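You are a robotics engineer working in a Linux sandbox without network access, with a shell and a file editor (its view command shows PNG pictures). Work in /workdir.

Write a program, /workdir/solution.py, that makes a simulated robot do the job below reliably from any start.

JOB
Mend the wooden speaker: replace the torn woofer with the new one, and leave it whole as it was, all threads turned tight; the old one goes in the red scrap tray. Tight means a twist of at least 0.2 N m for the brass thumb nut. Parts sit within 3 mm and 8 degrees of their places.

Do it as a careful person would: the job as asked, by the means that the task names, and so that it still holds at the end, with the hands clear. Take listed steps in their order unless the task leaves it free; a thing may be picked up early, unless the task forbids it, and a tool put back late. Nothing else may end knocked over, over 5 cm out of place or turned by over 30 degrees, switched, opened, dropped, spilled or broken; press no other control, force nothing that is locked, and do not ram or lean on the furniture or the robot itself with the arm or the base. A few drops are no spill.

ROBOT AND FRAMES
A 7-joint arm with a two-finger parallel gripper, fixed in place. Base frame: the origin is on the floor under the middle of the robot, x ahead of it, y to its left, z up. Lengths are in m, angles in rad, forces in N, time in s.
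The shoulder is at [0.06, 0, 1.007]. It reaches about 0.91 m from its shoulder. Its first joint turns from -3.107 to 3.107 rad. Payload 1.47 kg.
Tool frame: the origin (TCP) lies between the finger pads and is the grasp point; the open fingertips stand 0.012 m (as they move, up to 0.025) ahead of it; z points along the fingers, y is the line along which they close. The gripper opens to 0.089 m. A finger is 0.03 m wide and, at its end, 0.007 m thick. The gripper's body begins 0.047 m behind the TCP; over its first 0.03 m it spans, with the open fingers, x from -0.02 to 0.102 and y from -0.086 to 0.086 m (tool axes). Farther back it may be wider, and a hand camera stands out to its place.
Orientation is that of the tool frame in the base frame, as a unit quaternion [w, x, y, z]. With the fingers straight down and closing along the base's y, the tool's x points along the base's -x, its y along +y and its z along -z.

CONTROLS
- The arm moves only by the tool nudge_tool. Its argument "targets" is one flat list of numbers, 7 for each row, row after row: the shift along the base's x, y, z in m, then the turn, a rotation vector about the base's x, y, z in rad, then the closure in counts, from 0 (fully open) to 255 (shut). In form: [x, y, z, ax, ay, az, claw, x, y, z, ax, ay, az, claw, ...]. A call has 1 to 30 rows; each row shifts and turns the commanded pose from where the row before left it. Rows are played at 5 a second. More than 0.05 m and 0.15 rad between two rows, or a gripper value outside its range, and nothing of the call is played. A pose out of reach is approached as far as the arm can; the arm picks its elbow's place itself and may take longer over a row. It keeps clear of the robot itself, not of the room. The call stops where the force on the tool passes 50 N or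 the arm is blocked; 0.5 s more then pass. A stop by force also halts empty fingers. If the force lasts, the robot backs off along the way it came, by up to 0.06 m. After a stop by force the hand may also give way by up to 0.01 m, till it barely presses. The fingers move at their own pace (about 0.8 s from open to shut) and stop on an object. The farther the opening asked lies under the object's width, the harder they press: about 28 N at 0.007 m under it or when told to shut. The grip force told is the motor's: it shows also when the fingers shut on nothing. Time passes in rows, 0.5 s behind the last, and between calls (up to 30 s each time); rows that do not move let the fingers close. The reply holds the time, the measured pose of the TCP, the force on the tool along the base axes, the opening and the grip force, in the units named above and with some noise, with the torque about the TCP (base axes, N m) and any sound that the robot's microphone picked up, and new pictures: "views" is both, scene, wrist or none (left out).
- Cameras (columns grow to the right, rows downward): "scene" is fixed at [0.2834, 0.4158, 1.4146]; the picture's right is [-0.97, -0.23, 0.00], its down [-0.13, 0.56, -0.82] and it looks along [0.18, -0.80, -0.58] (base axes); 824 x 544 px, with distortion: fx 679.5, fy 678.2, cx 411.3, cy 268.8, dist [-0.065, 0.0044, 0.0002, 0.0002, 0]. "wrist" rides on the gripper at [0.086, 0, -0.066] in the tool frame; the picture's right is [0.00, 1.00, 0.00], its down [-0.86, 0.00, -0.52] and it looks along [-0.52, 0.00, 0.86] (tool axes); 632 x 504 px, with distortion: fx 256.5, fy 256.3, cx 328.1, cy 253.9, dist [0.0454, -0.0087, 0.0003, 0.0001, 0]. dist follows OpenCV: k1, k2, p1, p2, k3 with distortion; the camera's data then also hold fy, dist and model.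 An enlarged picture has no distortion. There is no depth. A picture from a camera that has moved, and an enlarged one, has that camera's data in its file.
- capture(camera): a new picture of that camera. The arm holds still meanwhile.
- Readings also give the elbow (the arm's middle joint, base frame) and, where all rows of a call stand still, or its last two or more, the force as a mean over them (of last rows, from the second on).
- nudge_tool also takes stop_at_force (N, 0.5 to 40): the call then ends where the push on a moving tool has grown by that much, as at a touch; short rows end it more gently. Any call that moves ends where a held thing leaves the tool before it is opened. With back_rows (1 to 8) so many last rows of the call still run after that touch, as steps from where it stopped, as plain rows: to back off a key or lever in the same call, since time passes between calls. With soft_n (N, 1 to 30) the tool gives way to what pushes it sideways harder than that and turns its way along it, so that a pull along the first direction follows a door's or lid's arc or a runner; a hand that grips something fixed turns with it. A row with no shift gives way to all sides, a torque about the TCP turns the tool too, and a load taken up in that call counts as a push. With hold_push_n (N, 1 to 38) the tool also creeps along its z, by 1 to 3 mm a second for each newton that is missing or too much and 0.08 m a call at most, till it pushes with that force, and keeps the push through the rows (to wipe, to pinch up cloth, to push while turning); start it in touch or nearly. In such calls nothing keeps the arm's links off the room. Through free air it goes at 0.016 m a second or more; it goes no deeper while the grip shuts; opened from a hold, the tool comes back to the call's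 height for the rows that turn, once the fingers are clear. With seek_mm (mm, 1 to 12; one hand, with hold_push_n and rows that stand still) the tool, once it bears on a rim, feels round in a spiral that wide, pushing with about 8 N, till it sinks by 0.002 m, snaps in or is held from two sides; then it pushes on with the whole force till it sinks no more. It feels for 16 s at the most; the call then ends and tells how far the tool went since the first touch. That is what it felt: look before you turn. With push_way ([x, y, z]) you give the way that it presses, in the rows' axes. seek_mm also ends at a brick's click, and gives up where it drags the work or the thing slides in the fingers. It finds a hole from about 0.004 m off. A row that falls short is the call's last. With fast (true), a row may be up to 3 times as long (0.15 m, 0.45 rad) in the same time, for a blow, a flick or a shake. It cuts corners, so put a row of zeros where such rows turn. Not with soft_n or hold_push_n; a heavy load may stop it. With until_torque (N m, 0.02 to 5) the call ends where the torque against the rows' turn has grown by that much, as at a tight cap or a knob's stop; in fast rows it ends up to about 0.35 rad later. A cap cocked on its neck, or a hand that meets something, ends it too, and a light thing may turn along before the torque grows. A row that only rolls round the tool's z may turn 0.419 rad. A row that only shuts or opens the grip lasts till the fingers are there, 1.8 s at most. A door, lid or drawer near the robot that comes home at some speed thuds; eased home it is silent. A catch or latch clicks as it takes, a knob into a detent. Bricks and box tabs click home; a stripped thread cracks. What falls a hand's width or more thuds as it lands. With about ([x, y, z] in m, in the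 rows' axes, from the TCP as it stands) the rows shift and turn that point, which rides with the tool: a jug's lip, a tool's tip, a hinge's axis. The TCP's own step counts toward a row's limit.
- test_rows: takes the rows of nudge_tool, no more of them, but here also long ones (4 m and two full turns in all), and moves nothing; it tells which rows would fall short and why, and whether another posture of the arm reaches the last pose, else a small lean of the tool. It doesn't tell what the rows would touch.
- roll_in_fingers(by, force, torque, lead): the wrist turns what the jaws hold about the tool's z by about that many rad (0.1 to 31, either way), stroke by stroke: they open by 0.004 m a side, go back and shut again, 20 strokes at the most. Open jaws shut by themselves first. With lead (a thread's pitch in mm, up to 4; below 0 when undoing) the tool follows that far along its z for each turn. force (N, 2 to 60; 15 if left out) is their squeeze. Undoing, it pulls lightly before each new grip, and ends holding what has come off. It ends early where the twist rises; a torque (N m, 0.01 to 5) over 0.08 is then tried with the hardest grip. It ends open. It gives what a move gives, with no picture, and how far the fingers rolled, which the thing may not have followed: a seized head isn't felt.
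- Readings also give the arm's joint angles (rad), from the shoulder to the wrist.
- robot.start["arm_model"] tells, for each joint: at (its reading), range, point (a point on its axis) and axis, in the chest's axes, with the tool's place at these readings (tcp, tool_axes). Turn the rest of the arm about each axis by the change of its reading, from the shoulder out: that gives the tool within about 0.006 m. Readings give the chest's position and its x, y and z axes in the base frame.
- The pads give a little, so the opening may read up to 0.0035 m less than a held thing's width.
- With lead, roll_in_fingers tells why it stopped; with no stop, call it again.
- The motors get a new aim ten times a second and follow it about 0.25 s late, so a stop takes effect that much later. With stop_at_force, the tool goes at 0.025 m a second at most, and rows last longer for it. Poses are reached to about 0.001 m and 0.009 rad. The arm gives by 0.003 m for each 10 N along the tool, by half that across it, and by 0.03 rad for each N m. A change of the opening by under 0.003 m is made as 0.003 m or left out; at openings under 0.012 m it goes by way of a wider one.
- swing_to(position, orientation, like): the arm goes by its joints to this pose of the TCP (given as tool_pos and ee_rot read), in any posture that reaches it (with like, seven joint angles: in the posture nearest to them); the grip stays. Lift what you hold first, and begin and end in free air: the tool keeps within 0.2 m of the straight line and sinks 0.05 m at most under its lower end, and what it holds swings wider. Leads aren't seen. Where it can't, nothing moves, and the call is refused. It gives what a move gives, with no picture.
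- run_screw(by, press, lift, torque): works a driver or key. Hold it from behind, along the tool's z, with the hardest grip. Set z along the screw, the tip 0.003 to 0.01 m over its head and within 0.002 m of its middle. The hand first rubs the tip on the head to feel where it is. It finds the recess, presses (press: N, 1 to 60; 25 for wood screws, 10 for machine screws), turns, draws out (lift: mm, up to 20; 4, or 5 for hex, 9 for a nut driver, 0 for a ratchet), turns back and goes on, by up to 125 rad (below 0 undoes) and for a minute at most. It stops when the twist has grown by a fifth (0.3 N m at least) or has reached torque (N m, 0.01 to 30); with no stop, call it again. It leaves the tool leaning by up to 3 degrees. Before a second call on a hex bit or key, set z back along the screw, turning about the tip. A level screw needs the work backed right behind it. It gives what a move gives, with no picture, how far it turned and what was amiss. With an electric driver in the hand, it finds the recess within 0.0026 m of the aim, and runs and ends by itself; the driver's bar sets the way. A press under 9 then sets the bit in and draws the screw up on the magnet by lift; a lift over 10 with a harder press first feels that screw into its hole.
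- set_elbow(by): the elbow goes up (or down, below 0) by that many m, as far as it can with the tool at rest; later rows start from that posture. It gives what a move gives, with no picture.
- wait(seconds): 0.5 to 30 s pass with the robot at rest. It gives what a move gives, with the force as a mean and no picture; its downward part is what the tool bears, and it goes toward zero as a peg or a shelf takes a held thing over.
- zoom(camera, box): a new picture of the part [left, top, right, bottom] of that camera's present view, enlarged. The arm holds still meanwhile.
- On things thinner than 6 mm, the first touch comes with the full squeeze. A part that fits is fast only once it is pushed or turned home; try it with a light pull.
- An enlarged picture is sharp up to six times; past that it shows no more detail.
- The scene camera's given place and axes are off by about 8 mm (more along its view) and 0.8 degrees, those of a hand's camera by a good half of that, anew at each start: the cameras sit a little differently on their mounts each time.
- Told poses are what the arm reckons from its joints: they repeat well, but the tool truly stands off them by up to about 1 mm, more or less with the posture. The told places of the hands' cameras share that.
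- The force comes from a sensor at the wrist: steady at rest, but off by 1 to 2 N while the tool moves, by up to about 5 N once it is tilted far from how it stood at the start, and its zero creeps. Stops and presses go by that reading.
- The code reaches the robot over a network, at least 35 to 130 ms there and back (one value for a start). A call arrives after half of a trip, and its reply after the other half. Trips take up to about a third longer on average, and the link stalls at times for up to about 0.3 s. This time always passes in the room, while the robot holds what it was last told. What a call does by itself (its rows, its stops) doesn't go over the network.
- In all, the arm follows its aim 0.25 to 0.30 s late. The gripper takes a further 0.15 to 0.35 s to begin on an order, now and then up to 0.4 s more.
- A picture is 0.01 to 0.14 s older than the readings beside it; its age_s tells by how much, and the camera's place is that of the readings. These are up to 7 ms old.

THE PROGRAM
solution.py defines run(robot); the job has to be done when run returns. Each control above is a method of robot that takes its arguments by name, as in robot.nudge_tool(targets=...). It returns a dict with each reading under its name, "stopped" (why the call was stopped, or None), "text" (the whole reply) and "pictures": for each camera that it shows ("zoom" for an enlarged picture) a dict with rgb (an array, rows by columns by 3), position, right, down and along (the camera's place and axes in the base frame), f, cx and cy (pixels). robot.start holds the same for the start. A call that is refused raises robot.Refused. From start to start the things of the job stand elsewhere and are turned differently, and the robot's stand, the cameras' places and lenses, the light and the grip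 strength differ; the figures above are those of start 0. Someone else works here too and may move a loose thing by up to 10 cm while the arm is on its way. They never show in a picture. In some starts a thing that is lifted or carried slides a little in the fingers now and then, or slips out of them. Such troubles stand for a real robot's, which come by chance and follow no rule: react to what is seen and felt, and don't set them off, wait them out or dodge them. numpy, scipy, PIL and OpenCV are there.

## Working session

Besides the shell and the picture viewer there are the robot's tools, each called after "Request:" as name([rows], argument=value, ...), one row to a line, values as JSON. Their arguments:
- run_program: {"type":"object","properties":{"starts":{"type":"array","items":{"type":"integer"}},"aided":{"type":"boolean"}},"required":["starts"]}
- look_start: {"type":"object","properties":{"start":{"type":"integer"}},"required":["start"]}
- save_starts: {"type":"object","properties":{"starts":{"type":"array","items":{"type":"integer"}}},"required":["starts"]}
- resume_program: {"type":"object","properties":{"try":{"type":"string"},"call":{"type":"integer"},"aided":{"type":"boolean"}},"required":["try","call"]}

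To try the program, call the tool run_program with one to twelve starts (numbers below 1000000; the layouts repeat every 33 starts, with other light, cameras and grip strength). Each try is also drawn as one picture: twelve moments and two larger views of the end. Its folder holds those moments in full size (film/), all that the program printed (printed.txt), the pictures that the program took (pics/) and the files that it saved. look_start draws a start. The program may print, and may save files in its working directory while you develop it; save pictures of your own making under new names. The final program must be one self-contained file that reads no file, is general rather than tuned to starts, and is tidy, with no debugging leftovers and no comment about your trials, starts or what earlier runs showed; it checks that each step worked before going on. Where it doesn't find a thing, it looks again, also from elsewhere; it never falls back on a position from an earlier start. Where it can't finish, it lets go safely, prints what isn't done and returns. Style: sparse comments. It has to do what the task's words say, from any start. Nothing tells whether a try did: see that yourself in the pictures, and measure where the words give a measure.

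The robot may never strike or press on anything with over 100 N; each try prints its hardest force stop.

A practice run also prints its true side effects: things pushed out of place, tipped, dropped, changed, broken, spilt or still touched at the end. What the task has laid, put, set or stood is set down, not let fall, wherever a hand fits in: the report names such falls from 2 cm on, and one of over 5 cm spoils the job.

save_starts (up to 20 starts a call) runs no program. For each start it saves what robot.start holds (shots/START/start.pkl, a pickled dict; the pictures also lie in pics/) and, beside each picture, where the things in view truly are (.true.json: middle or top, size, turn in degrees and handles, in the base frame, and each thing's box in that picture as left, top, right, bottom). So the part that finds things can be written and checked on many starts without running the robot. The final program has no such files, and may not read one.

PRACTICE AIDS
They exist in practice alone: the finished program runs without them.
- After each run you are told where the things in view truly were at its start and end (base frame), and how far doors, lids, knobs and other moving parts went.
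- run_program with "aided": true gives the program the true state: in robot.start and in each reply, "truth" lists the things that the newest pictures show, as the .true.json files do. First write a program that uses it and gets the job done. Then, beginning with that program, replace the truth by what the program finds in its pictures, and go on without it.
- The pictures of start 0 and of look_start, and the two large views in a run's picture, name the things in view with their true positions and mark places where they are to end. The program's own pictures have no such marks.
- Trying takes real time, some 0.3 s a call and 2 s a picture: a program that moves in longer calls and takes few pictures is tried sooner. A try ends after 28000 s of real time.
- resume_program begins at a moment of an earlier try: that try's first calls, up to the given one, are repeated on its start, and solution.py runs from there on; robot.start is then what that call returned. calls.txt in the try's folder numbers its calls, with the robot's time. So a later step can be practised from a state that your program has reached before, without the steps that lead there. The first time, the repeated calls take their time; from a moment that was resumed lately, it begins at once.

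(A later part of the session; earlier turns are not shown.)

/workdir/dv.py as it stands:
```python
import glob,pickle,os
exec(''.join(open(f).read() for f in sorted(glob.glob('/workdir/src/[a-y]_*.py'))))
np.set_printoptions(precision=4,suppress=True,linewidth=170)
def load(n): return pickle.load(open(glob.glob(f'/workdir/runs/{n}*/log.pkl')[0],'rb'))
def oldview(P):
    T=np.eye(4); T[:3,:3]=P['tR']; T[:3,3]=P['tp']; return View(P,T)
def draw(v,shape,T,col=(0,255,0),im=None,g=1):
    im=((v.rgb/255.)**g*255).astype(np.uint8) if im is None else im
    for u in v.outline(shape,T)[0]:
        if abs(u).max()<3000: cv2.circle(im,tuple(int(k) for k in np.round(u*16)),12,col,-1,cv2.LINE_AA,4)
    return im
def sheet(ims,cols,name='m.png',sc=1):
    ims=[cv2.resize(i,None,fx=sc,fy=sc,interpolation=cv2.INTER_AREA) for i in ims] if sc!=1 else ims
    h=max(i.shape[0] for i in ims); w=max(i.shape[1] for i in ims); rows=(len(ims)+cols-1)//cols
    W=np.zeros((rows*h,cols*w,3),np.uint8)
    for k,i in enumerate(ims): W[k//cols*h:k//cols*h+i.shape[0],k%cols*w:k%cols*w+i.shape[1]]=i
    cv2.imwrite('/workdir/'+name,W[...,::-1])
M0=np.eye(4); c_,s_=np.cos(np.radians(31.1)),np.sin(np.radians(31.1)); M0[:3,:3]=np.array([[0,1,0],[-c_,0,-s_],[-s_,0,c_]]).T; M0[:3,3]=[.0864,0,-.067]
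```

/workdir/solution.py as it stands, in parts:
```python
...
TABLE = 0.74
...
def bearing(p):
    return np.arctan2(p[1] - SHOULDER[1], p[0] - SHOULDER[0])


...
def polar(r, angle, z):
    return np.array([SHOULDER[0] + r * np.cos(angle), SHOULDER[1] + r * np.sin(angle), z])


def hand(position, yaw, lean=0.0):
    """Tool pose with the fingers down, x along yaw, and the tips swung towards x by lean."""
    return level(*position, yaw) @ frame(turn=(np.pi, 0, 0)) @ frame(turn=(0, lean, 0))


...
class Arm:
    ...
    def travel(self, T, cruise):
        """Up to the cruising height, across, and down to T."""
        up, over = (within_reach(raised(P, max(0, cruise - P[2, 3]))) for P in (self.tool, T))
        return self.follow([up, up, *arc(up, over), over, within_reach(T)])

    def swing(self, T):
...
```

View /workdir/m.png

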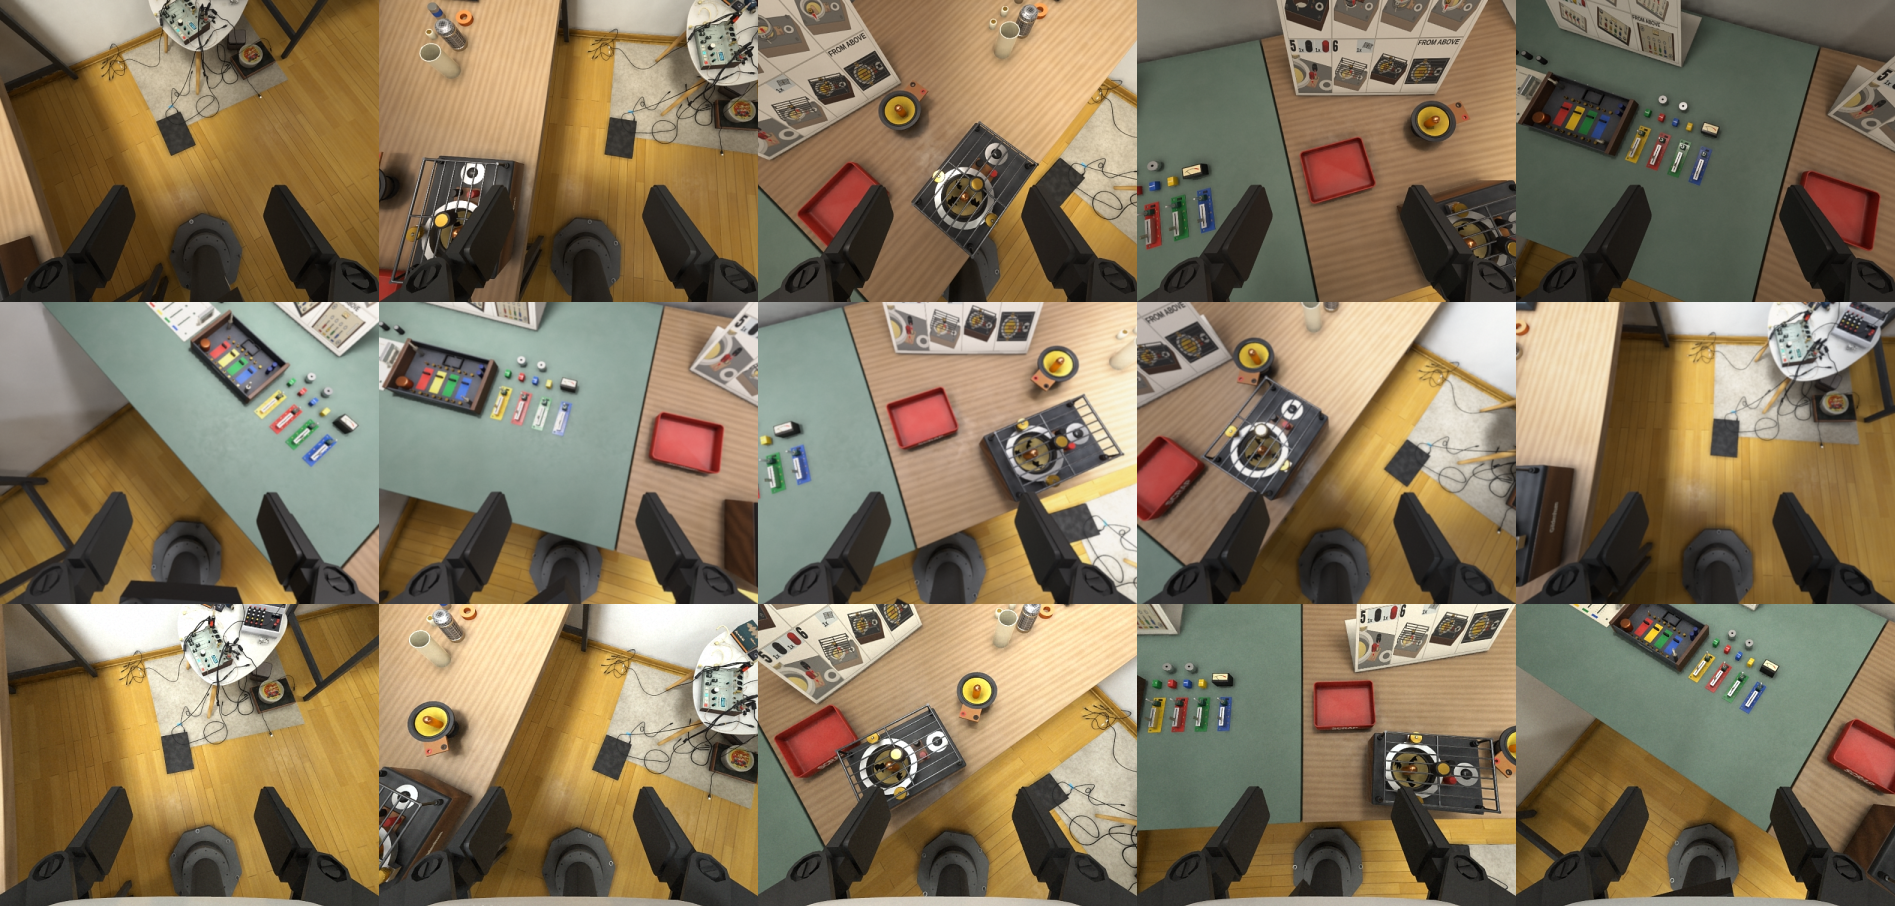

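```bash
cd /workdir && cat > x_survey.py <<'E'

import pickle,time
def run(robot):
    arm=Arm(robot); L=[]
    S=robot.start['pictures']['scene']
    p=np.array(S['position'])+np.array(S['along'])*(TABLE-S['position'][2])/S['along'][2]
    az0=bearing(p)
    azs=[a for a in az0+np.array([-1.0,-.5,0,.5,1.0]) if abs(a)<2.2]
    here=bearing(arm.tool[:3,3])
    if abs(here-azs[0])>abs(here-azs[-1]): azs=azs[::-1]
    arm.swing(hand(polar(.43,here,1.08),here,.72))
    for a in azs:
        ok=arm.travel(hand(polar(.43,a,1.08),a,.72),1.08)
        r=robot.capture(camera='wrist'); P=dict(r['pictures']['wrist']); P['tool']=arm.tool; P['q']=arm.joints; P['ok']=ok; L.append(P)
    pickle.dump(dict(start=robot.start,views=L),open('survey.pkl','wb'))
E
cat src/[a-y]_*.py x_survey.py > solution.py
```

```text
(no output)
```

Request:
run_program(starts=[12,13,14,15,16,17,18,19,20,21,22,23], aided=true)

```text
start 12: the program ran to its end; ended at 16 s after 11 calls; force stops 0; side effects: none; picture: runs/013_start12/film.png
truly, at the start (base frame, m): speaker cabinet middle [0.563, 0.103, 0.796], turned -52.0 degrees; woofer middle [0.895, -0.003, 0.774], turned 39.0 degrees; clamp ring middle [0.541, 0.131, 0.832], turned -52.0 degrees; brass thumb nut middle [0.486, 0.089, 0.845], turned -52.0 degrees; brass thumb nut middle [0.596, 0.173, 0.845], turned -52.0 degrees; red terminal cap middle [0.574, 0.059, 0.836], turned -52.0 degrees; black terminal cap middle [0.603, 0.08, 0.836], turned -52.0 degrees; wire guard middle [0.563, 0.103, 0.852], turned -52.0 degrees; torn woofer middle [0.551, 0.118, 0.806], turned -52.0 degrees; scrap tray top [0.64, 0.294, 0.744], turned -45.0 degrees
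truly, at the end (base frame, m): speaker cabinet middle [0.563, 0.103, 0.796], turned -52.0 degrees; woofer middle [0.895, -0.003, 0.774], turned 39.0 degrees; clamp ring middle [0.541, 0.131, 0.832], turned -52.0 degrees; brass thumb nut middle [0.486, 0.089, 0.845], turned -52.0 degrees; brass thumb nut middle [0.596, 0.173, 0.845], turned -52.0 degrees; red terminal cap middle [0.574, 0.059, 0.836], turned -52.0 degrees; black terminal cap middle [0.603, 0.08, 0.836], turned -52.0 degrees; wire guard middle [0.563, 0.103, 0.852], turned -52.0 degrees; torn woofer middle [0.551, 0.118, 0.806], turned -52.0 degrees; scrap tray top [0.64, 0.294, 0.744], turned -45.0 degrees; blue channel board middle [0.38, 0.54, 0.756], turned -45.0 degrees; green channel board middle [0.334, 0.585, 0.756], turned -45.0 degrees; needle meter middle [0.449, 0.619, 0.751], turned -45.0 degrees

start 13: the program ran to its end; ended at 16 s after 11 calls; force stops 0; side effects: none; picture: runs/013_start13/film.png
truly, at the start (base frame, m): speaker cabinet middle [0.612, 0.009, 0.796], turned -30.0 degrees; woofer middle [0.824, 0.148, 0.774], turned -180.0 degrees; clamp ring middle [0.581, 0.027, 0.832], turned -30.0 degrees; brass thumb nut middle [0.546, -0.033, 0.845], turned -30.0 degrees; brass thumb nut middle [0.616, 0.087, 0.845], turned -30.0 degrees; red terminal cap middle [0.639, -0.028, 0.836], turned -30.0 degrees; black terminal cap middle [0.658, 0.003, 0.836], turned -30.0 degrees; wire guard middle [0.612, 0.009, 0.852], turned -30.0 degrees; torn woofer middle [0.595, 0.019, 0.806], turned -30.0 degrees; scrap tray top [0.534, 0.329, 0.744], turned -45.0 degrees
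truly, at the end (base frame, m): speaker cabinet middle [0.612, 0.009, 0.796], turned -30.0 degrees; woofer middle [0.824, 0.148, 0.774], turned -180.0 degrees; clamp ring middle [0.581, 0.027, 0.832], turned -30.0 degrees; brass thumb nut middle [0.546, -0.033, 0.845], turned -30.0 degrees; brass thumb nut middle [0.616, 0.087, 0.845], turned -30.0 degrees; red terminal cap middle [0.639, -0.028, 0.836], turned -30.0 degrees; black terminal cap middle [0.658, 0.003, 0.836], turned -30.0 degrees; wire guard middle [0.612, 0.009, 0.852], turned -30.0 degrees; torn woofer middle [0.595, 0.019, 0.806], turned -30.0 degrees; scrap tray top [0.534, 0.329, 0.744], turned -45.0 degrees; green channel board middle [0.228, 0.62, 0.756], turned -45.0 degrees; blue channel board middle [0.274, 0.575, 0.756], turned -45.0 degrees

start 14: the program ran to its end; ended at 19 s after 11 calls; force stops 0; side effects: none; picture: runs/013_start14/film.png
truly, at the start (base frame, m): speaker cabinet middle [0.61, 0.124, 0.796], turned -57.0 degrees; woofer middle [0.83, 0.24, 0.774], turned -16.0 degrees; clamp ring middle [0.591, 0.154, 0.832], turned -57.0 degrees; brass thumb nut middle [0.533, 0.117, 0.845], turned -57.0 degrees; brass thumb nut middle [0.649, 0.192, 0.845], turned -57.0 degrees; red terminal cap middle [0.618, 0.079, 0.836], turned -57.0 degrees; black terminal cap middle [0.648, 0.098, 0.836], turned -57.0 degrees; wire guard middle [0.61, 0.124, 0.852], turned -57.0 degrees; torn woofer middle [0.6, 0.14, 0.806], turned -57.0 degrees; scrap tray top [0.569, 0.435, 0.744], turned -45.0 degrees
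truly, at the end (base frame, m): speaker cabinet middle [0.61, 0.124, 0.796], turned -57.0 degrees; woofer middle [0.83, 0.24, 0.774], turned -16.0 degrees; clamp ring middle [0.591, 0.154, 0.832], turned -57.0 degrees; brass thumb nut middle [0.533, 0.117, 0.845], turned -57.0 degrees; brass thumb nut middle [0.649, 0.192, 0.845], turned -57.0 degrees; red terminal cap middle [0.618, 0.079, 0.836], turned -57.0 degrees; black terminal cap middle [0.648, 0.098, 0.836], turned -57.0 degrees; wire guard middle [0.61, 0.124, 0.852], turned -57.0 degrees; torn woofer middle [0.6, 0.14, 0.806], turned -57.0 degrees; scrap tray top [0.569, 0.435, 0.744], turned -45.0 degrees; blue channel board middle [0.309, 0.681, 0.756], turned -45.0 degrees

start 15: the program ran to its end; ended at 18 s after 11 calls; force stops 0; side effects: none; picture: runs/013_start15/film.png
truly, at the start (base frame, m): speaker cabinet middle [0.66, -0.021, 0.796], turned -38.0 degrees; woofer middle [0.842, 0.152, 0.774], turned -138.0 degrees; clamp ring middle [0.631, 0.001, 0.832], turned -38.0 degrees; brass thumb nut middle [0.589, -0.053, 0.845], turned -38.0 degrees; brass thumb nut middle [0.674, 0.056, 0.845], turned -38.0 degrees; red terminal cap middle [0.682, -0.061, 0.836], turned -38.0 degrees; black terminal cap middle [0.704, -0.033, 0.836], turned -38.0 degrees; wire guard middle [0.66, -0.021, 0.852], turned -38.0 degrees; torn woofer middle [0.644, -0.009, 0.806], turned -38.0 degrees; scrap tray top [0.64, 0.294, 0.744], turned -45.0 degrees; blue channel board middle [0.38, 0.54, 0.756], turned -45.0 degrees; green channel board middle [0.334, 0.585, 0.756], turned -45.0 degrees; red scrap tray middle [0.64, 0.294, 0.755], turned -45.0 degrees; needle meter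 middle [0.449, 0.619, 0.751], turned -45.0 degrees
truly, at the end (base frame, m): speaker cabinet middle [0.66, -0.021, 0.796], turned -38.0 degrees; woofer middle [0.842, 0.152, 0.774], turned -138.0 degrees; clamp ring middle [0.631, 0.001, 0.832], turned -38.0 degrees; brass thumb nut middle [0.589, -0.053, 0.845], turned -38.0 degrees; brass thumb nut middle [0.674, 0.056, 0.845], turned -38.0 degrees; red terminal cap middle [0.682, -0.061, 0.836], turned -38.0 degrees; black terminal cap middle [0.704, -0.033, 0.836], turned -38.0 degrees; wire guard middle [0.66, -0.021, 0.852], turned -38.0 degrees; torn woofer middle [0.644, -0.009, 0.806], turned -38.0 degrees; scrap tray top [0.64, 0.294, 0.744], turned -45.0 degrees

start 16: the program ran to its end; ended at 17 s after 11 calls; force stops 0; side effects: none; picture: runs/013_start16/film.png
truly, at the start (base frame, m): speaker cabinet middle [0.706, -0.045, 0.796], turned -27.0 degrees; woofer middle [0.802, 0.131, 0.774], turned 133.0 degrees; clamp ring middle [0.674, -0.029, 0.832], turned -27.0 degrees; brass thumb nut middle [0.643, -0.091, 0.845], turned -27.0 degrees; brass thumb nut middle [0.705, 0.032, 0.845], turned -27.0 degrees; red terminal cap middle [0.736, -0.081, 0.836], turned -27.0 degrees; black terminal cap middle [0.752, -0.048, 0.836], turned -27.0 degrees; wire guard middle [0.706, -0.045, 0.852], turned -27.0 degrees; torn woofer middle [0.689, -0.037, 0.806], turned -27.0 degrees; scrap tray top [0.64, 0.293, 0.744], turned -45.0 degrees; red scrap tray middle [0.64, 0.293, 0.755], turned -45.0 degrees; blue channel board middle [0.38, 0.54, 0.756], turned -45.0 degrees; green channel board middle [0.334, 0.585, 0.756], turned -45.0 degrees; needle meter middle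 [0.449, 0.619, 0.751], turned -45.0 degrees
truly, at the end (base frame, m): speaker cabinet middle [0.706, -0.045, 0.796], turned -27.0 degrees; woofer middle [0.802, 0.131, 0.774], turned 133.0 degrees; clamp ring middle [0.674, -0.029, 0.832], turned -27.0 degrees; brass thumb nut middle [0.643, -0.091, 0.845], turned -27.0 degrees; brass thumb nut middle [0.705, 0.032, 0.845], turned -27.0 degrees; red terminal cap middle [0.736, -0.081, 0.836], turned -27.0 degrees; black terminal cap middle [0.752, -0.048, 0.836], turned -27.0 degrees; wire guard middle [0.706, -0.045, 0.852], turned -27.0 degrees; torn woofer middle [0.689, -0.037, 0.806], turned -27.0 degrees; scrap tray top [0.64, 0.293, 0.744], turned -45.0 degrees

start 17: the program ran to its end; ended at 17 s after 11 calls; force stops 0; side effects: none; picture: runs/013_start17/film.png
truly, at the start (base frame, m): speaker cabinet middle [0.46, 0.43, 0.796], turned -5.0 degrees; woofer middle [0.54, 0.639, 0.774], turned 126.0 degrees; clamp ring middle [0.424, 0.433, 0.832], turned -5.0 degrees; brass thumb nut middle [0.419, 0.364, 0.845], turned -5.0 degrees; brass thumb nut middle [0.431, 0.502, 0.845], turned -5.0 degrees; red terminal cap middle [0.501, 0.408, 0.836], turned -5.0 degrees; black terminal cap middle [0.504, 0.444, 0.836], turned -5.0 degrees; wire guard middle [0.46, 0.43, 0.852], turned -5.0 degrees; torn woofer middle [0.441, 0.431, 0.806], turned -5.0 degrees; scrap tray top [0.195, 0.56, 0.744], turned 0.0 degrees; red scrap tray middle [0.195, 0.56, 0.755], turned 0.0 degrees
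truly, at the end (base frame, m): speaker cabinet middle [0.46, 0.43, 0.796], turned -5.0 degrees; woofer middle [0.54, 0.639, 0.774], turned 126.0 degrees; clamp ring middle [0.424, 0.433, 0.832], turned -5.0 degrees; brass thumb nut middle [0.419, 0.364, 0.845], turned -5.0 degrees; brass thumb nut middle [0.431, 0.502, 0.845], turned -5.0 degrees; red terminal cap middle [0.501, 0.408, 0.836], turned -5.0 degrees; black terminal cap middle [0.504, 0.444, 0.836], turned -5.0 degrees; wire guard middle [0.46, 0.43, 0.852], turned -5.0 degrees; torn woofer middle [0.441, 0.431, 0.806], turned -5.0 degrees; scrap tray top [0.195, 0.56, 0.744], turned 0.0 degrees

start 18: the program ran to its end; ended at 18 s after 11 calls; force stops 0; side effects: none; picture: runs/013_start18/film.png
truly, at the start (base frame, m): speaker cabinet middle [0.729, -0.025, 0.796], turned -18.0 degrees; woofer middle [0.894, 0.101, 0.774], turned -42.0 degrees; clamp ring middle [0.695, -0.014, 0.832], turned -18.0 degrees; brass thumb nut middle [0.673, -0.079, 0.845], turned -18.0 degrees; brass thumb nut middle [0.716, 0.052, 0.845], turned -18.0 degrees; red terminal cap middle [0.763, -0.055, 0.836], turned -18.0 degrees; black terminal cap middle [0.774, -0.021, 0.836], turned -18.0 degrees; wire guard middle [0.729, -0.025, 0.852], turned -18.0 degrees; torn woofer middle [0.71, -0.019, 0.806], turned -18.0 degrees; scrap tray top [0.605, 0.329, 0.744], turned -45.0 degrees; red scrap tray middle [0.605, 0.329, 0.755], turned -45.0 degrees
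truly, at the end (base frame, m): speaker cabinet middle [0.729, -0.025, 0.796], turned -18.0 degrees; woofer middle [0.894, 0.101, 0.774], turned -42.0 degrees; clamp ring middle [0.695, -0.014, 0.832], turned -18.0 degrees; brass thumb nut middle [0.673, -0.079, 0.845], turned -18.0 degrees; brass thumb nut middle [0.716, 0.052, 0.845], turned -18.0 degrees; red terminal cap middle [0.763, -0.055, 0.836], turned -18.0 degrees; black terminal cap middle [0.774, -0.021, 0.836], turned -18.0 degrees; wire guard middle [0.729, -0.025, 0.852], turned -18.0 degrees; torn woofer middle [0.71, -0.019, 0.806], turned -18.0 degrees; scrap tray top [0.605, 0.329, 0.744], turned -45.0 degrees

start 19: the program ran to its end; ended at 17 s after 11 calls; force stops 0; side effects: none; picture: runs/013_start19/film.png
truly, at the start (base frame, m): speaker cabinet middle [0.681, -0.012, 0.796], turned -40.0 degrees; woofer middle [0.861, 0.093, 0.774], turned 77.0 degrees; clamp ring middle [0.653, 0.012, 0.832], turned -40.0 degrees; brass thumb nut middle [0.609, -0.041, 0.845], turned -40.0 degrees; brass thumb nut middle [0.698, 0.064, 0.845], turned -40.0 degrees; red terminal cap middle [0.702, -0.053, 0.836], turned -40.0 degrees; black terminal cap middle [0.725, -0.025, 0.836], turned -40.0 degrees; wire guard middle [0.681, -0.012, 0.852], turned -40.0 degrees; torn woofer middle [0.666, 0.001, 0.806], turned -40.0 degrees; scrap tray top [0.64, 0.294, 0.744], turned -45.0 degrees; red scrap tray middle [0.64, 0.294, 0.755], turned -45.0 degrees; blue channel board middle [0.38, 0.54, 0.756], turned -45.0 degrees; green channel board middle [0.334, 0.585, 0.756], turned -45.0 degrees
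truly, at the end (base frame, m): speaker cabinet middle [0.681, -0.012, 0.796], turned -40.0 degrees; woofer middle [0.861, 0.093, 0.774], turned 77.0 degrees; clamp ring middle [0.653, 0.012, 0.832], turned -40.0 degrees; brass thumb nut middle [0.609, -0.041, 0.845], turned -40.0 degrees; brass thumb nut middle [0.698, 0.064, 0.845], turned -40.0 degrees; red terminal cap middle [0.702, -0.053, 0.836], turned -40.0 degrees; black terminal cap middle [0.725, -0.025, 0.836], turned -40.0 degrees; wire guard middle [0.681, -0.012, 0.852], turned -40.0 degrees; torn woofer middle [0.666, 0.001, 0.806], turned -40.0 degrees; scrap tray top [0.64, 0.294, 0.744], turned -45.0 degrees

start 20: the program ran to its end; ended at 17 s after 11 calls; force stops 0; side effects: none; picture: runs/013_start20/film.png
truly, at the start (base frame, m): speaker cabinet middle [0.656, 0.002, 0.796], turned -47.0 degrees; woofer middle [0.897, 0.071, 0.774], turned 171.0 degrees; clamp ring middle [0.632, 0.029, 0.832], turned -47.0 degrees; brass thumb nut middle [0.581, -0.018, 0.845], turned -47.0 degrees; brass thumb nut middle [0.682, 0.076, 0.845], turned -47.0 degrees; red terminal cap middle [0.672, -0.041, 0.836], turned -47.0 degrees; black terminal cap middle [0.698, -0.016, 0.836], turned -47.0 degrees; wire guard middle [0.656, 0.002, 0.852], turned -47.0 degrees; torn woofer middle [0.643, 0.017, 0.806], turned -47.0 degrees; scrap tray top [0.64, 0.294, 0.744], turned -45.0 degrees
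truly, at the end (base frame, m): speaker cabinet middle [0.656, 0.002, 0.796], turned -47.0 degrees; woofer middle [0.897, 0.071, 0.774], turned 171.0 degrees; clamp ring middle [0.632, 0.029, 0.832], turned -47.0 degrees; brass thumb nut middle [0.581, -0.018, 0.845], turned -47.0 degrees; brass thumb nut middle [0.682, 0.076, 0.845], turned -47.0 degrees; red terminal cap middle [0.672, -0.041, 0.836], turned -47.0 degrees; black terminal cap middle [0.698, -0.016, 0.836], turned -47.0 degrees; wire guard middle [0.656, 0.002, 0.852], turned -47.0 degrees; torn woofer middle [0.643, 0.017, 0.806], turned -47.0 degrees; scrap tray top [0.64, 0.294, 0.744], turned -45.0 degrees; green channel board middle [0.334, 0.585, 0.756], turned -45.0 degrees; blue channel board middle [0.38, 0.54, 0.756], turned -45.0 degrees

start 21: the program ran to its end; ended at 18 s after 11 calls; force stops 0; side effects: none; picture: runs/013_start21/film.png
truly, at the start (base frame, m): speaker cabinet middle [0.464, -0.331, 0.796], turned -103.0 degrees; woofer middle [0.54, -0.589, 0.774], turned -16.0 degrees; clamp ring middle [0.472, -0.295, 0.832], turned -103.0 degrees; brass thumb nut middle [0.404, -0.281, 0.845], turned -103.0 degrees; brass thumb nut middle [0.539, -0.311, 0.845], turned -103.0 degrees; red terminal cap middle [0.437, -0.368, 0.836], turned -103.0 degrees; black terminal cap middle [0.472, -0.376, 0.836], turned -103.0 degrees; wire guard middle [0.464, -0.331, 0.852], turned -103.0 degrees; torn woofer middle [0.468, -0.312, 0.806], turned -103.0 degrees; scrap tray top [0.56, -0.095, 0.744], turned -90.0 degrees; red scrap tray middle [0.56, -0.095, 0.755], turned -90.0 degrees
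truly, at the end (base frame, m): speaker cabinet middle [0.464, -0.331, 0.796], turned -103.0 degrees; woofer middle [0.54, -0.589, 0.774], turned -16.0 degrees; clamp ring middle [0.472, -0.295, 0.832], turned -103.0 degrees; brass thumb nut middle [0.404, -0.281, 0.845], turned -103.0 degrees; brass thumb nut middle [0.539, -0.311, 0.845], turned -103.0 degrees; red terminal cap middle [0.437, -0.368, 0.836], turned -103.0 degrees; black terminal cap middle [0.472, -0.376, 0.836], turned -103.0 degrees; wire guard middle [0.464, -0.331, 0.852], turned -103.0 degrees; torn woofer middle [0.468, -0.312, 0.806], turned -103.0 degrees; scrap tray top [0.56, -0.095, 0.744], turned -90.0 degrees

start 22: the program ran to its end; ended at 20 s after 12 calls; force stops 0; side effects: none; picture: runs/013_start22/film.png
truly, at the start (base frame, m): speaker cabinet middle [0.381, 0.365, 0.796], turned 5.0 degrees; woofer middle [0.664, 0.513, 0.774], turned -114.0 degrees; clamp ring middle [0.345, 0.361, 0.832], turned 5.0 degrees; brass thumb nut middle [0.352, 0.293, 0.845], turned 5.0 degrees; brass thumb nut middle [0.339, 0.43, 0.845], turned 5.0 degrees; red terminal cap middle [0.425, 0.351, 0.836], turned 5.0 degrees; black terminal cap middle [0.421, 0.387, 0.836], turned 5.0 degrees; wire guard middle [0.381, 0.365, 0.852], turned 5.0 degrees; torn woofer middle [0.362, 0.363, 0.806], turned 5.0 degrees; scrap tray top [0.195, 0.56, 0.744], turned 0.0 degrees
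truly, at the end (base frame, m): speaker cabinet middle [0.381, 0.365, 0.796], turned 5.0 degrees; woofer middle [0.664, 0.513, 0.774], turned -114.0 degrees; clamp ring middle [0.345, 0.361, 0.832], turned 5.0 degrees; brass thumb nut middle [0.339, 0.43, 0.845], turned 5.0 degrees; wire guard middle [0.381, 0.365, 0.852], turned 5.0 degrees; torn woofer middle [0.362, 0.363, 0.806], turned 5.0 degrees; scrap tray top [0.195, 0.56, 0.744], turned 0.0 degrees; blue channel board middle [-0.163, 0.55, 0.756], turned 0.0 degrees; green channel board middle [-0.227, 0.55, 0.756], turned 0.0 degrees; needle meter middle [-0.17, 0.655, 0.751], turned 0.0 degrees; red scrap tray middle [0.195, 0.56, 0.755], turned 0.0 degrees; yellow fader cap middle [-0.231, 0.645, 0.746], turned 0.0 degrees

start 23: the program ran to its end; ended at 16 s after 11 calls; force stops 0; side effects: none; picture: runs/013_start23/film.png
truly, at the start (base frame, m): speaker cabinet middle [0.667, 0.038, 0.796], turned -56.0 degrees; woofer middle [0.906, -0.105, 0.774], turned 101.0 degrees; clamp ring middle [0.646, 0.068, 0.832], turned -56.0 degrees; brass thumb nut middle [0.589, 0.029, 0.845], turned -56.0 degrees; brass thumb nut middle [0.703, 0.107, 0.845], turned -56.0 degrees; red terminal cap middle [0.676, -0.006, 0.836], turned -56.0 degrees; black terminal cap middle [0.705, 0.014, 0.836], turned -56.0 degrees; wire guard middle [0.667, 0.038, 0.852], turned -56.0 degrees; torn woofer middle [0.656, 0.054, 0.806], turned -56.0 degrees; scrap tray top [0.675, 0.329, 0.744], turned -45.0 degrees; blue channel board middle [0.415, 0.575, 0.756], turned -45.0 degrees; green channel board middle [0.37, 0.62, 0.756], turned -45.0 degrees; needle meter middle [0.484, 0.654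, 0.751], turned -45.0 degrees
truly, at the end (base frame, m): speaker cabinet middle [0.667, 0.038, 0.796], turned -56.0 degrees; woofer middle [0.906, -0.105, 0.774], turned 101.0 degrees; clamp ring middle [0.646, 0.068, 0.832], turned -56.0 degrees; brass thumb nut middle [0.589, 0.029, 0.845], turned -56.0 degrees; brass thumb nut middle [0.703, 0.107, 0.845], turned -56.0 degrees; red terminal cap middle [0.676, -0.006, 0.836], turned -56.0 degrees; black terminal cap middle [0.705, 0.014, 0.836], turned -56.0 degrees; wire guard middle [0.667, 0.038, 0.852], turned -56.0 degrees; torn woofer middle [0.656, 0.054, 0.806], turned -56.0 degrees; scrap tray top [0.675, 0.329, 0.744], turned -45.0 degrees
```

Request:
run_program(starts=[24,25,26,27,28,29,30,31,32], aided=true)

```text
start 24: the program ran to its end; ended at 17 s after 11 calls; force stops 0; side effects: none; picture: runs/014_start24/film.png
truly, at the start (base frame, m): speaker cabinet middle [0.54, 0.088, 0.796], turned -92.0 degrees; woofer middle [0.681, -0.181, 0.774], turned -171.0 degrees; clamp ring middle [0.542, 0.124, 0.832], turned -92.0 degrees; brass thumb nut middle [0.473, 0.127, 0.845], turned -92.0 degrees; brass thumb nut middle [0.611, 0.122, 0.845], turned -92.0 degrees; red terminal cap middle [0.521, 0.047, 0.836], turned -92.0 degrees; black terminal cap middle [0.557, 0.045, 0.836], turned -92.0 degrees; wire guard middle [0.54, 0.088, 0.852], turned -92.0 degrees; torn woofer middle [0.541, 0.108, 0.806], turned -92.0 degrees; scrap tray top [0.732, 0.046, 0.744], turned 94.0 degrees
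truly, at the end (base frame, m): speaker cabinet middle [0.54, 0.088, 0.796], turned -92.0 degrees; woofer middle [0.681, -0.181, 0.774], turned -171.0 degrees; clamp ring middle [0.542, 0.124, 0.832], turned -92.0 degrees; brass thumb nut middle [0.473, 0.127, 0.845], turned -92.0 degrees; brass thumb nut middle [0.611, 0.122, 0.845], turned -92.0 degrees; red terminal cap middle [0.521, 0.047, 0.836], turned -92.0 degrees; black terminal cap middle [0.557, 0.045, 0.836], turned -92.0 degrees; wire guard middle [0.54, 0.088, 0.852], turned -92.0 degrees; torn woofer middle [0.541, 0.108, 0.806], turned -92.0 degrees; scrap tray top [0.732, 0.046, 0.744], turned 94.0 degrees

start 25: the program ran to its end; ended at 17 s after 11 calls; force stops 0; side effects: none; picture: runs/014_start25/film.png
truly, at the start (base frame, m): speaker cabinet middle [0.645, 0.123, 0.796], turned -44.0 degrees; woofer middle [0.742, 0.317, 0.774], turned -115.0 degrees; clamp ring middle [0.619, 0.148, 0.832], turned -44.0 degrees; brass thumb nut middle [0.571, 0.099, 0.845], turned -44.0 degrees; brass thumb nut middle [0.668, 0.197, 0.845], turned -44.0 degrees; red terminal cap middle [0.662, 0.081, 0.836], turned -44.0 degrees; black terminal cap middle [0.688, 0.106, 0.836], turned -44.0 degrees; wire guard middle [0.645, 0.123, 0.852], turned -44.0 degrees; torn woofer middle [0.631, 0.137, 0.806], turned -44.0 degrees; scrap tray top [0.569, 0.435, 0.744], turned -45.0 degrees
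truly, at the end (base frame, m): speaker cabinet middle [0.645, 0.123, 0.796], turned -44.0 degrees; woofer middle [0.742, 0.317, 0.774], turned -115.0 degrees; clamp ring middle [0.619, 0.148, 0.832], turned -44.0 degrees; brass thumb nut middle [0.571, 0.099, 0.845], turned -44.0 degrees; brass thumb nut middle [0.668, 0.197, 0.845], turned -44.0 degrees; red terminal cap middle [0.662, 0.081, 0.836], turned -44.0 degrees; black terminal cap middle [0.688, 0.106, 0.836], turned -44.0 degrees; wire guard middle [0.645, 0.123, 0.852], turned -44.0 degrees; torn woofer middle [0.631, 0.137, 0.806], turned -44.0 degrees; scrap tray top [0.569, 0.435, 0.744], turned -45.0 degrees

start 26: the program ran to its end; ended at 16 s after 11 calls; force stops 0; side effects: none; picture: runs/014_start26/film.png
truly, at the start (base frame, m): speaker cabinet middle [0.645, 0.032, 0.796], turned -48.0 degrees; woofer middle [0.835, 0.171, 0.774], turned 133.0 degrees; clamp ring middle [0.621, 0.059, 0.832], turned -48.0 degrees; brass thumb nut middle [0.57, 0.014, 0.845], turned -48.0 degrees; brass thumb nut middle [0.673, 0.105, 0.845], turned -48.0 degrees; red terminal cap middle [0.66, -0.011, 0.836], turned -48.0 degrees; black terminal cap middle [0.687, 0.013, 0.836], turned -48.0 degrees; wire guard middle [0.645, 0.032, 0.852], turned -48.0 degrees; torn woofer middle [0.632, 0.047, 0.806], turned -48.0 degrees; scrap tray top [0.605, 0.329, 0.744], turned -45.0 degrees; blue channel board middle [0.344, 0.575, 0.756], turned -45.0 degrees; green channel board middle [0.299, 0.62, 0.756], turned -45.0 degrees; red scrap tray middle [0.605, 0.329, 0.755], turned -45.0 degrees; needle meter middle [0.414, 0.654, 0.751], turned -45.0 degrees; yellow fader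 cap middle [0.363, 0.69, 0.746], turned -45.0 degrees
truly, at the end (base frame, m): speaker cabinet middle [0.645, 0.032, 0.796], turned -48.0 degrees; woofer middle [0.835, 0.171, 0.774], turned 133.0 degrees; clamp ring middle [0.621, 0.059, 0.832], turned -48.0 degrees; brass thumb nut middle [0.57, 0.014, 0.845], turned -48.0 degrees; brass thumb nut middle [0.673, 0.105, 0.845], turned -48.0 degrees; red terminal cap middle [0.66, -0.011, 0.836], turned -48.0 degrees; black terminal cap middle [0.687, 0.013, 0.836], turned -48.0 degrees; wire guard middle [0.645, 0.032, 0.852], turned -48.0 degrees; torn woofer middle [0.632, 0.047, 0.806], turned -48.0 degrees; scrap tray top [0.605, 0.329, 0.744], turned -45.0 degrees

start 27: the program ran to its end; ended at 16 s after 11 calls; force stops 0; side effects: none; picture: runs/014_start27/film.png
truly, at the start (base frame, m): speaker cabinet middle [0.627, -0.067, 0.796], turned -50.0 degrees; woofer middle [0.861, 0.047, 0.774], turned -87.0 degrees; clamp ring middle [0.604, -0.039, 0.832], turned -50.0 degrees; brass thumb nut middle [0.551, -0.083, 0.845], turned -50.0 degrees; brass thumb nut middle [0.657, 0.005, 0.845], turned -50.0 degrees; red terminal cap middle [0.64, -0.111, 0.836], turned -50.0 degrees; black terminal cap middle [0.667, -0.088, 0.836], turned -50.0 degrees; wire guard middle [0.627, -0.067, 0.852], turned -50.0 degrees; torn woofer middle [0.614, -0.052, 0.806], turned -50.0 degrees; scrap tray top [0.605, 0.258, 0.744], turned -45.0 degrees
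truly, at the end (base frame, m): speaker cabinet middle [0.627, -0.067, 0.796], turned -50.0 degrees; woofer middle [0.861, 0.047, 0.774], turned -87.0 degrees; clamp ring middle [0.604, -0.039, 0.832], turned -50.0 degrees; brass thumb nut middle [0.551, -0.083, 0.845], turned -50.0 degrees; brass thumb nut middle [0.657, 0.005, 0.845], turned -50.0 degrees; red terminal cap middle [0.64, -0.111, 0.836], turned -50.0 degrees; black terminal cap middle [0.667, -0.088, 0.836], turned -50.0 degrees; wire guard middle [0.627, -0.067, 0.852], turned -50.0 degrees; torn woofer middle [0.614, -0.052, 0.806], turned -50.0 degrees; scrap tray top [0.605, 0.258, 0.744], turned -45.0 degrees; green channel board middle [0.299, 0.549, 0.756], turned -45.0 degrees; blue channel board middle [0.344, 0.504, 0.756], turned -45.0 degrees; yellow fader cap middle [0.363, 0.619, 0.746], turned -45.0 degrees

start 28: the program ran to its end; ended at 16 s after 11 calls; force stops 0; side effects: none; picture: runs/014_start28/film.png
truly, at the start (base frame, m): speaker cabinet middle [0.692, -0.071, 0.796], turned -40.0 degrees; woofer middle [0.777, 0.121, 0.774], turned -146.0 degrees; clamp ring middle [0.665, -0.048, 0.832], turned -40.0 degrees; brass thumb nut middle [0.62, -0.1, 0.845], turned -40.0 degrees; brass thumb nut middle [0.71, 0.005, 0.845], turned -40.0 degrees; red terminal cap middle [0.713, -0.112, 0.836], turned -40.0 degrees; black terminal cap middle [0.736, -0.085, 0.836], turned -40.0 degrees; wire guard middle [0.692, -0.071, 0.852], turned -40.0 degrees; torn woofer middle [0.677, -0.058, 0.806], turned -40.0 degrees; scrap tray top [0.569, 0.294, 0.744], turned -45.0 degrees
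truly, at the end (base frame, m): speaker cabinet middle [0.692, -0.071, 0.796], turned -40.0 degrees; woofer middle [0.777, 0.121, 0.774], turned -146.0 degrees; clamp ring middle [0.665, -0.048, 0.832], turned -40.0 degrees; brass thumb nut middle [0.62, -0.1, 0.845], turned -40.0 degrees; brass thumb nut middle [0.71, 0.005, 0.845], turned -40.0 degrees; red terminal cap middle [0.713, -0.112, 0.836], turned -40.0 degrees; black terminal cap middle [0.736, -0.085, 0.836], turned -40.0 degrees; wire guard middle [0.692, -0.071, 0.852], turned -40.0 degrees; torn woofer middle [0.677, -0.058, 0.806], turned -40.0 degrees; scrap tray top [0.569, 0.294, 0.744], turned -45.0 degrees; blue channel board middle [0.309, 0.54, 0.756], turned -45.0 degrees; green channel board middle [0.264, 0.585, 0.756], turned -45.0 degrees; needle meter middle [0.378, 0.619, 0.751], turned -45.0 degrees; yellow fader cap middle [0.328, 0.655, 0.746], turned -45.0 degrees

start 29: the program ran to its end; ended at 18 s after 11 calls; force stops 0; side effects: none; picture: runs/014_start29/film.png
truly, at the start (base frame, m): speaker cabinet middle [0.624, 0.027, 0.796], turned -41.0 degrees; woofer middle [0.838, 0.094, 0.774], turned -120.0 degrees; clamp ring middle [0.597, 0.05, 0.832], turned -41.0 degrees; brass thumb nut middle [0.552, -0.001, 0.845], turned -41.0 degrees; brass thumb nut middle [0.643, 0.102, 0.845], turned -41.0 degrees; red terminal cap middle [0.644, -0.015, 0.836], turned -41.0 degrees; black terminal cap middle [0.668, 0.012, 0.836], turned -41.0 degrees; wire guard middle [0.624, 0.027, 0.852], turned -41.0 degrees; torn woofer middle [0.61, 0.039, 0.806], turned -41.0 degrees; scrap tray top [0.498, 0.364, 0.744], turned -45.0 degrees
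truly, at the end (base frame, m): speaker cabinet middle [0.624, 0.027, 0.796], turned -41.0 degrees; woofer middle [0.838, 0.094, 0.774], turned -120.0 degrees; clamp ring middle [0.597, 0.05, 0.832], turned -41.0 degrees; brass thumb nut middle [0.552, -0.001, 0.845], turned -41.0 degrees; brass thumb nut middle [0.643, 0.102, 0.845], turned -41.0 degrees; red terminal cap middle [0.644, -0.015, 0.836], turned -41.0 degrees; black terminal cap middle [0.668, 0.012, 0.836], turned -41.0 degrees; wire guard middle [0.624, 0.027, 0.852], turned -41.0 degrees; torn woofer middle [0.61, 0.039, 0.806], turned -41.0 degrees; scrap tray top [0.498, 0.364, 0.744], turned -45.0 degrees; blue channel board middle [0.238, 0.61, 0.756], turned -45.0 degrees; green channel board middle [0.193, 0.656, 0.756], turned -45.0 degrees

start 30: the program ran to its end; ended at 17 s after 10 calls; force stops 0; side effects: none; picture: runs/014_start30/film.png
truly, at the start (base frame, m): speaker cabinet middle [0.227, 0.368, 0.796], turned -6.0 degrees; woofer middle [0.553, 0.396, 0.774], turned -92.0 degrees; clamp ring middle [0.191, 0.372, 0.832], turned -6.0 degrees; brass thumb nut middle [0.183, 0.304, 0.845], turned -6.0 degrees; brass thumb nut middle [0.198, 0.441, 0.845], turned -6.0 degrees; red terminal cap middle [0.266, 0.346, 0.836], turned -6.0 degrees; black terminal cap middle [0.27, 0.382, 0.836], turned -6.0 degrees; wire guard middle [0.227, 0.368, 0.852], turned -6.0 degrees; torn woofer middle [0.207, 0.37, 0.806], turned -6.0 degrees; scrap tray top [0.383, 0.594, 0.744], turned -20.0 degrees; red scrap tray middle [0.383, 0.594, 0.755], turned -20.0 degrees
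truly, at the end (base frame, m): speaker cabinet middle [0.227, 0.368, 0.796], turned -6.0 degrees; woofer middle [0.553, 0.396, 0.774], turned -92.0 degrees; clamp ring middle [0.191, 0.372, 0.832], turned -6.0 degrees; brass thumb nut middle [0.183, 0.304, 0.845], turned -6.0 degrees; brass thumb nut middle [0.198, 0.441, 0.845], turned -6.0 degrees; red terminal cap middle [0.266, 0.346, 0.836], turned -6.0 degrees; black terminal cap middle [0.27, 0.382, 0.836], turned -6.0 degrees; wire guard middle [0.227, 0.368, 0.852], turned -6.0 degrees; torn woofer middle [0.207, 0.37, 0.806], turned -6.0 degrees; scrap tray top [0.383, 0.594, 0.744], turned -20.0 degrees; blue channel board middle [-0.163, 0.55, 0.756], turned 0.0 degrees; green channel board middle [-0.227, 0.55, 0.756], turned 0.0 degrees; needle meter middle [-0.17, 0.655, 0.751], turned 0.0 degrees; yellow fader cap middle [-0.231, 0.645, 0.746], turned 0.0 degrees

start 31: the program ran to its end; ended at 20 s after 12 calls; force stops 0; side effects: none; picture: runs/014_start31/film.png
truly, at the start (base frame, m): speaker cabinet middle [0.503, 0.412, 0.796], turned -59.0 degrees; woofer middle [0.774, 0.358, 0.774], turned -117.0 degrees; clamp ring middle [0.485, 0.443, 0.832], turned -59.0 degrees; brass thumb nut middle [0.425, 0.407, 0.845], turned -59.0 degrees; brass thumb nut middle [0.544, 0.478, 0.845], turned -59.0 degrees; red terminal cap middle [0.509, 0.367, 0.836], turned -59.0 degrees; black terminal cap middle [0.54, 0.385, 0.836], turned -59.0 degrees; wire guard middle [0.503, 0.412, 0.852], turned -59.0 degrees; torn woofer middle [0.493, 0.429, 0.806], turned -59.0 degrees; scrap tray top [0.322, 0.612, 0.744], turned -45.0 degrees; body sleeve middle [0.75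, 0.141, 0.775], turned -45.0 degrees
truly, at the end (base frame, m): speaker cabinet middle [0.503, 0.412, 0.796], turned -59.0 degrees; woofer middle [0.774, 0.358, 0.774], turned -117.0 degrees; clamp ring middle [0.485, 0.443, 0.832], turned -59.0 degrees; brass thumb nut middle [0.425, 0.407, 0.845], turned -59.0 degrees; brass thumb nut middle [0.544, 0.478, 0.845], turned -59.0 degrees; red terminal cap middle [0.509, 0.367, 0.836], turned -59.0 degrees; black terminal cap middle [0.54, 0.385, 0.836], turned -59.0 degrees; wire guard middle [0.503, 0.412, 0.852], turned -59.0 degrees; torn woofer middle [0.493, 0.429, 0.806], turned -59.0 degrees; scrap tray top [0.322, 0.612, 0.744], turned -45.0 degrees

start 32: the program ran to its end; ended at 17 s after 11 calls; force stops 0; side effects: none; picture: runs/014_start32/film.png
truly, at the start (base frame, m): speaker cabinet middle [0.554, 0.175, 0.796], turned -36.0 degrees; woofer middle [0.815, 0.105, 0.774], turned -149.0 degrees; clamp ring middle [0.525, 0.196, 0.832], turned -36.0 degrees; brass thumb nut middle [0.484, 0.14, 0.845], turned -36.0 degrees; brass thumb nut middle [0.565, 0.252, 0.845], turned -36.0 degrees; red terminal cap middle [0.577, 0.136, 0.836], turned -36.0 degrees; black terminal cap middle [0.599, 0.165, 0.836], turned -36.0 degrees; wire guard middle [0.554, 0.175, 0.852], turned -36.0 degrees; torn woofer middle [0.538, 0.187, 0.806], turned -36.0 degrees; scrap tray top [0.569, 0.435, 0.744], turned -45.0 degrees
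truly, at the end (base frame, m): speaker cabinet middle [0.554, 0.175, 0.796], turned -36.0 degrees; woofer middle [0.815, 0.105, 0.774], turned -149.0 degrees; clamp ring middle [0.525, 0.196, 0.832], turned -36.0 degrees; brass thumb nut middle [0.484, 0.14, 0.845], turned -36.0 degrees; brass thumb nut middle [0.565, 0.252, 0.845], turned -36.0 degrees; red terminal cap middle [0.577, 0.136, 0.836], turned -36.0 degrees; black terminal cap middle [0.599, 0.165, 0.836], turned -36.0 degrees; wire guard middle [0.554, 0.175, 0.852], turned -36.0 degrees; torn woofer middle [0.538, 0.187, 0.806], turned -36.0 degrees; scrap tray top [0.569, 0.435, 0.744], turned -45.0 degrees
```

```bash
cd /workdir && cat > t9.py <<'E'
from dv import *
L11=load('011'); L5=load('005'); L4=load('004'); L9=load('009'); L10=load('010'); L7=load('007')
print(len(L4),len(L5),len(L7),len(L9),len(L10),len(L11))
P=[L4[1],L5[1],L5[7],L9[1],L11[7],L11[11],L11[14],L11[17],L11[21],L11[3],L7[-1],L5[-1]]
sheet([p['rgb'] for p in P],4,sc=.75)
E
python t9.py
```

```text
10 18 5 9 15 26
```

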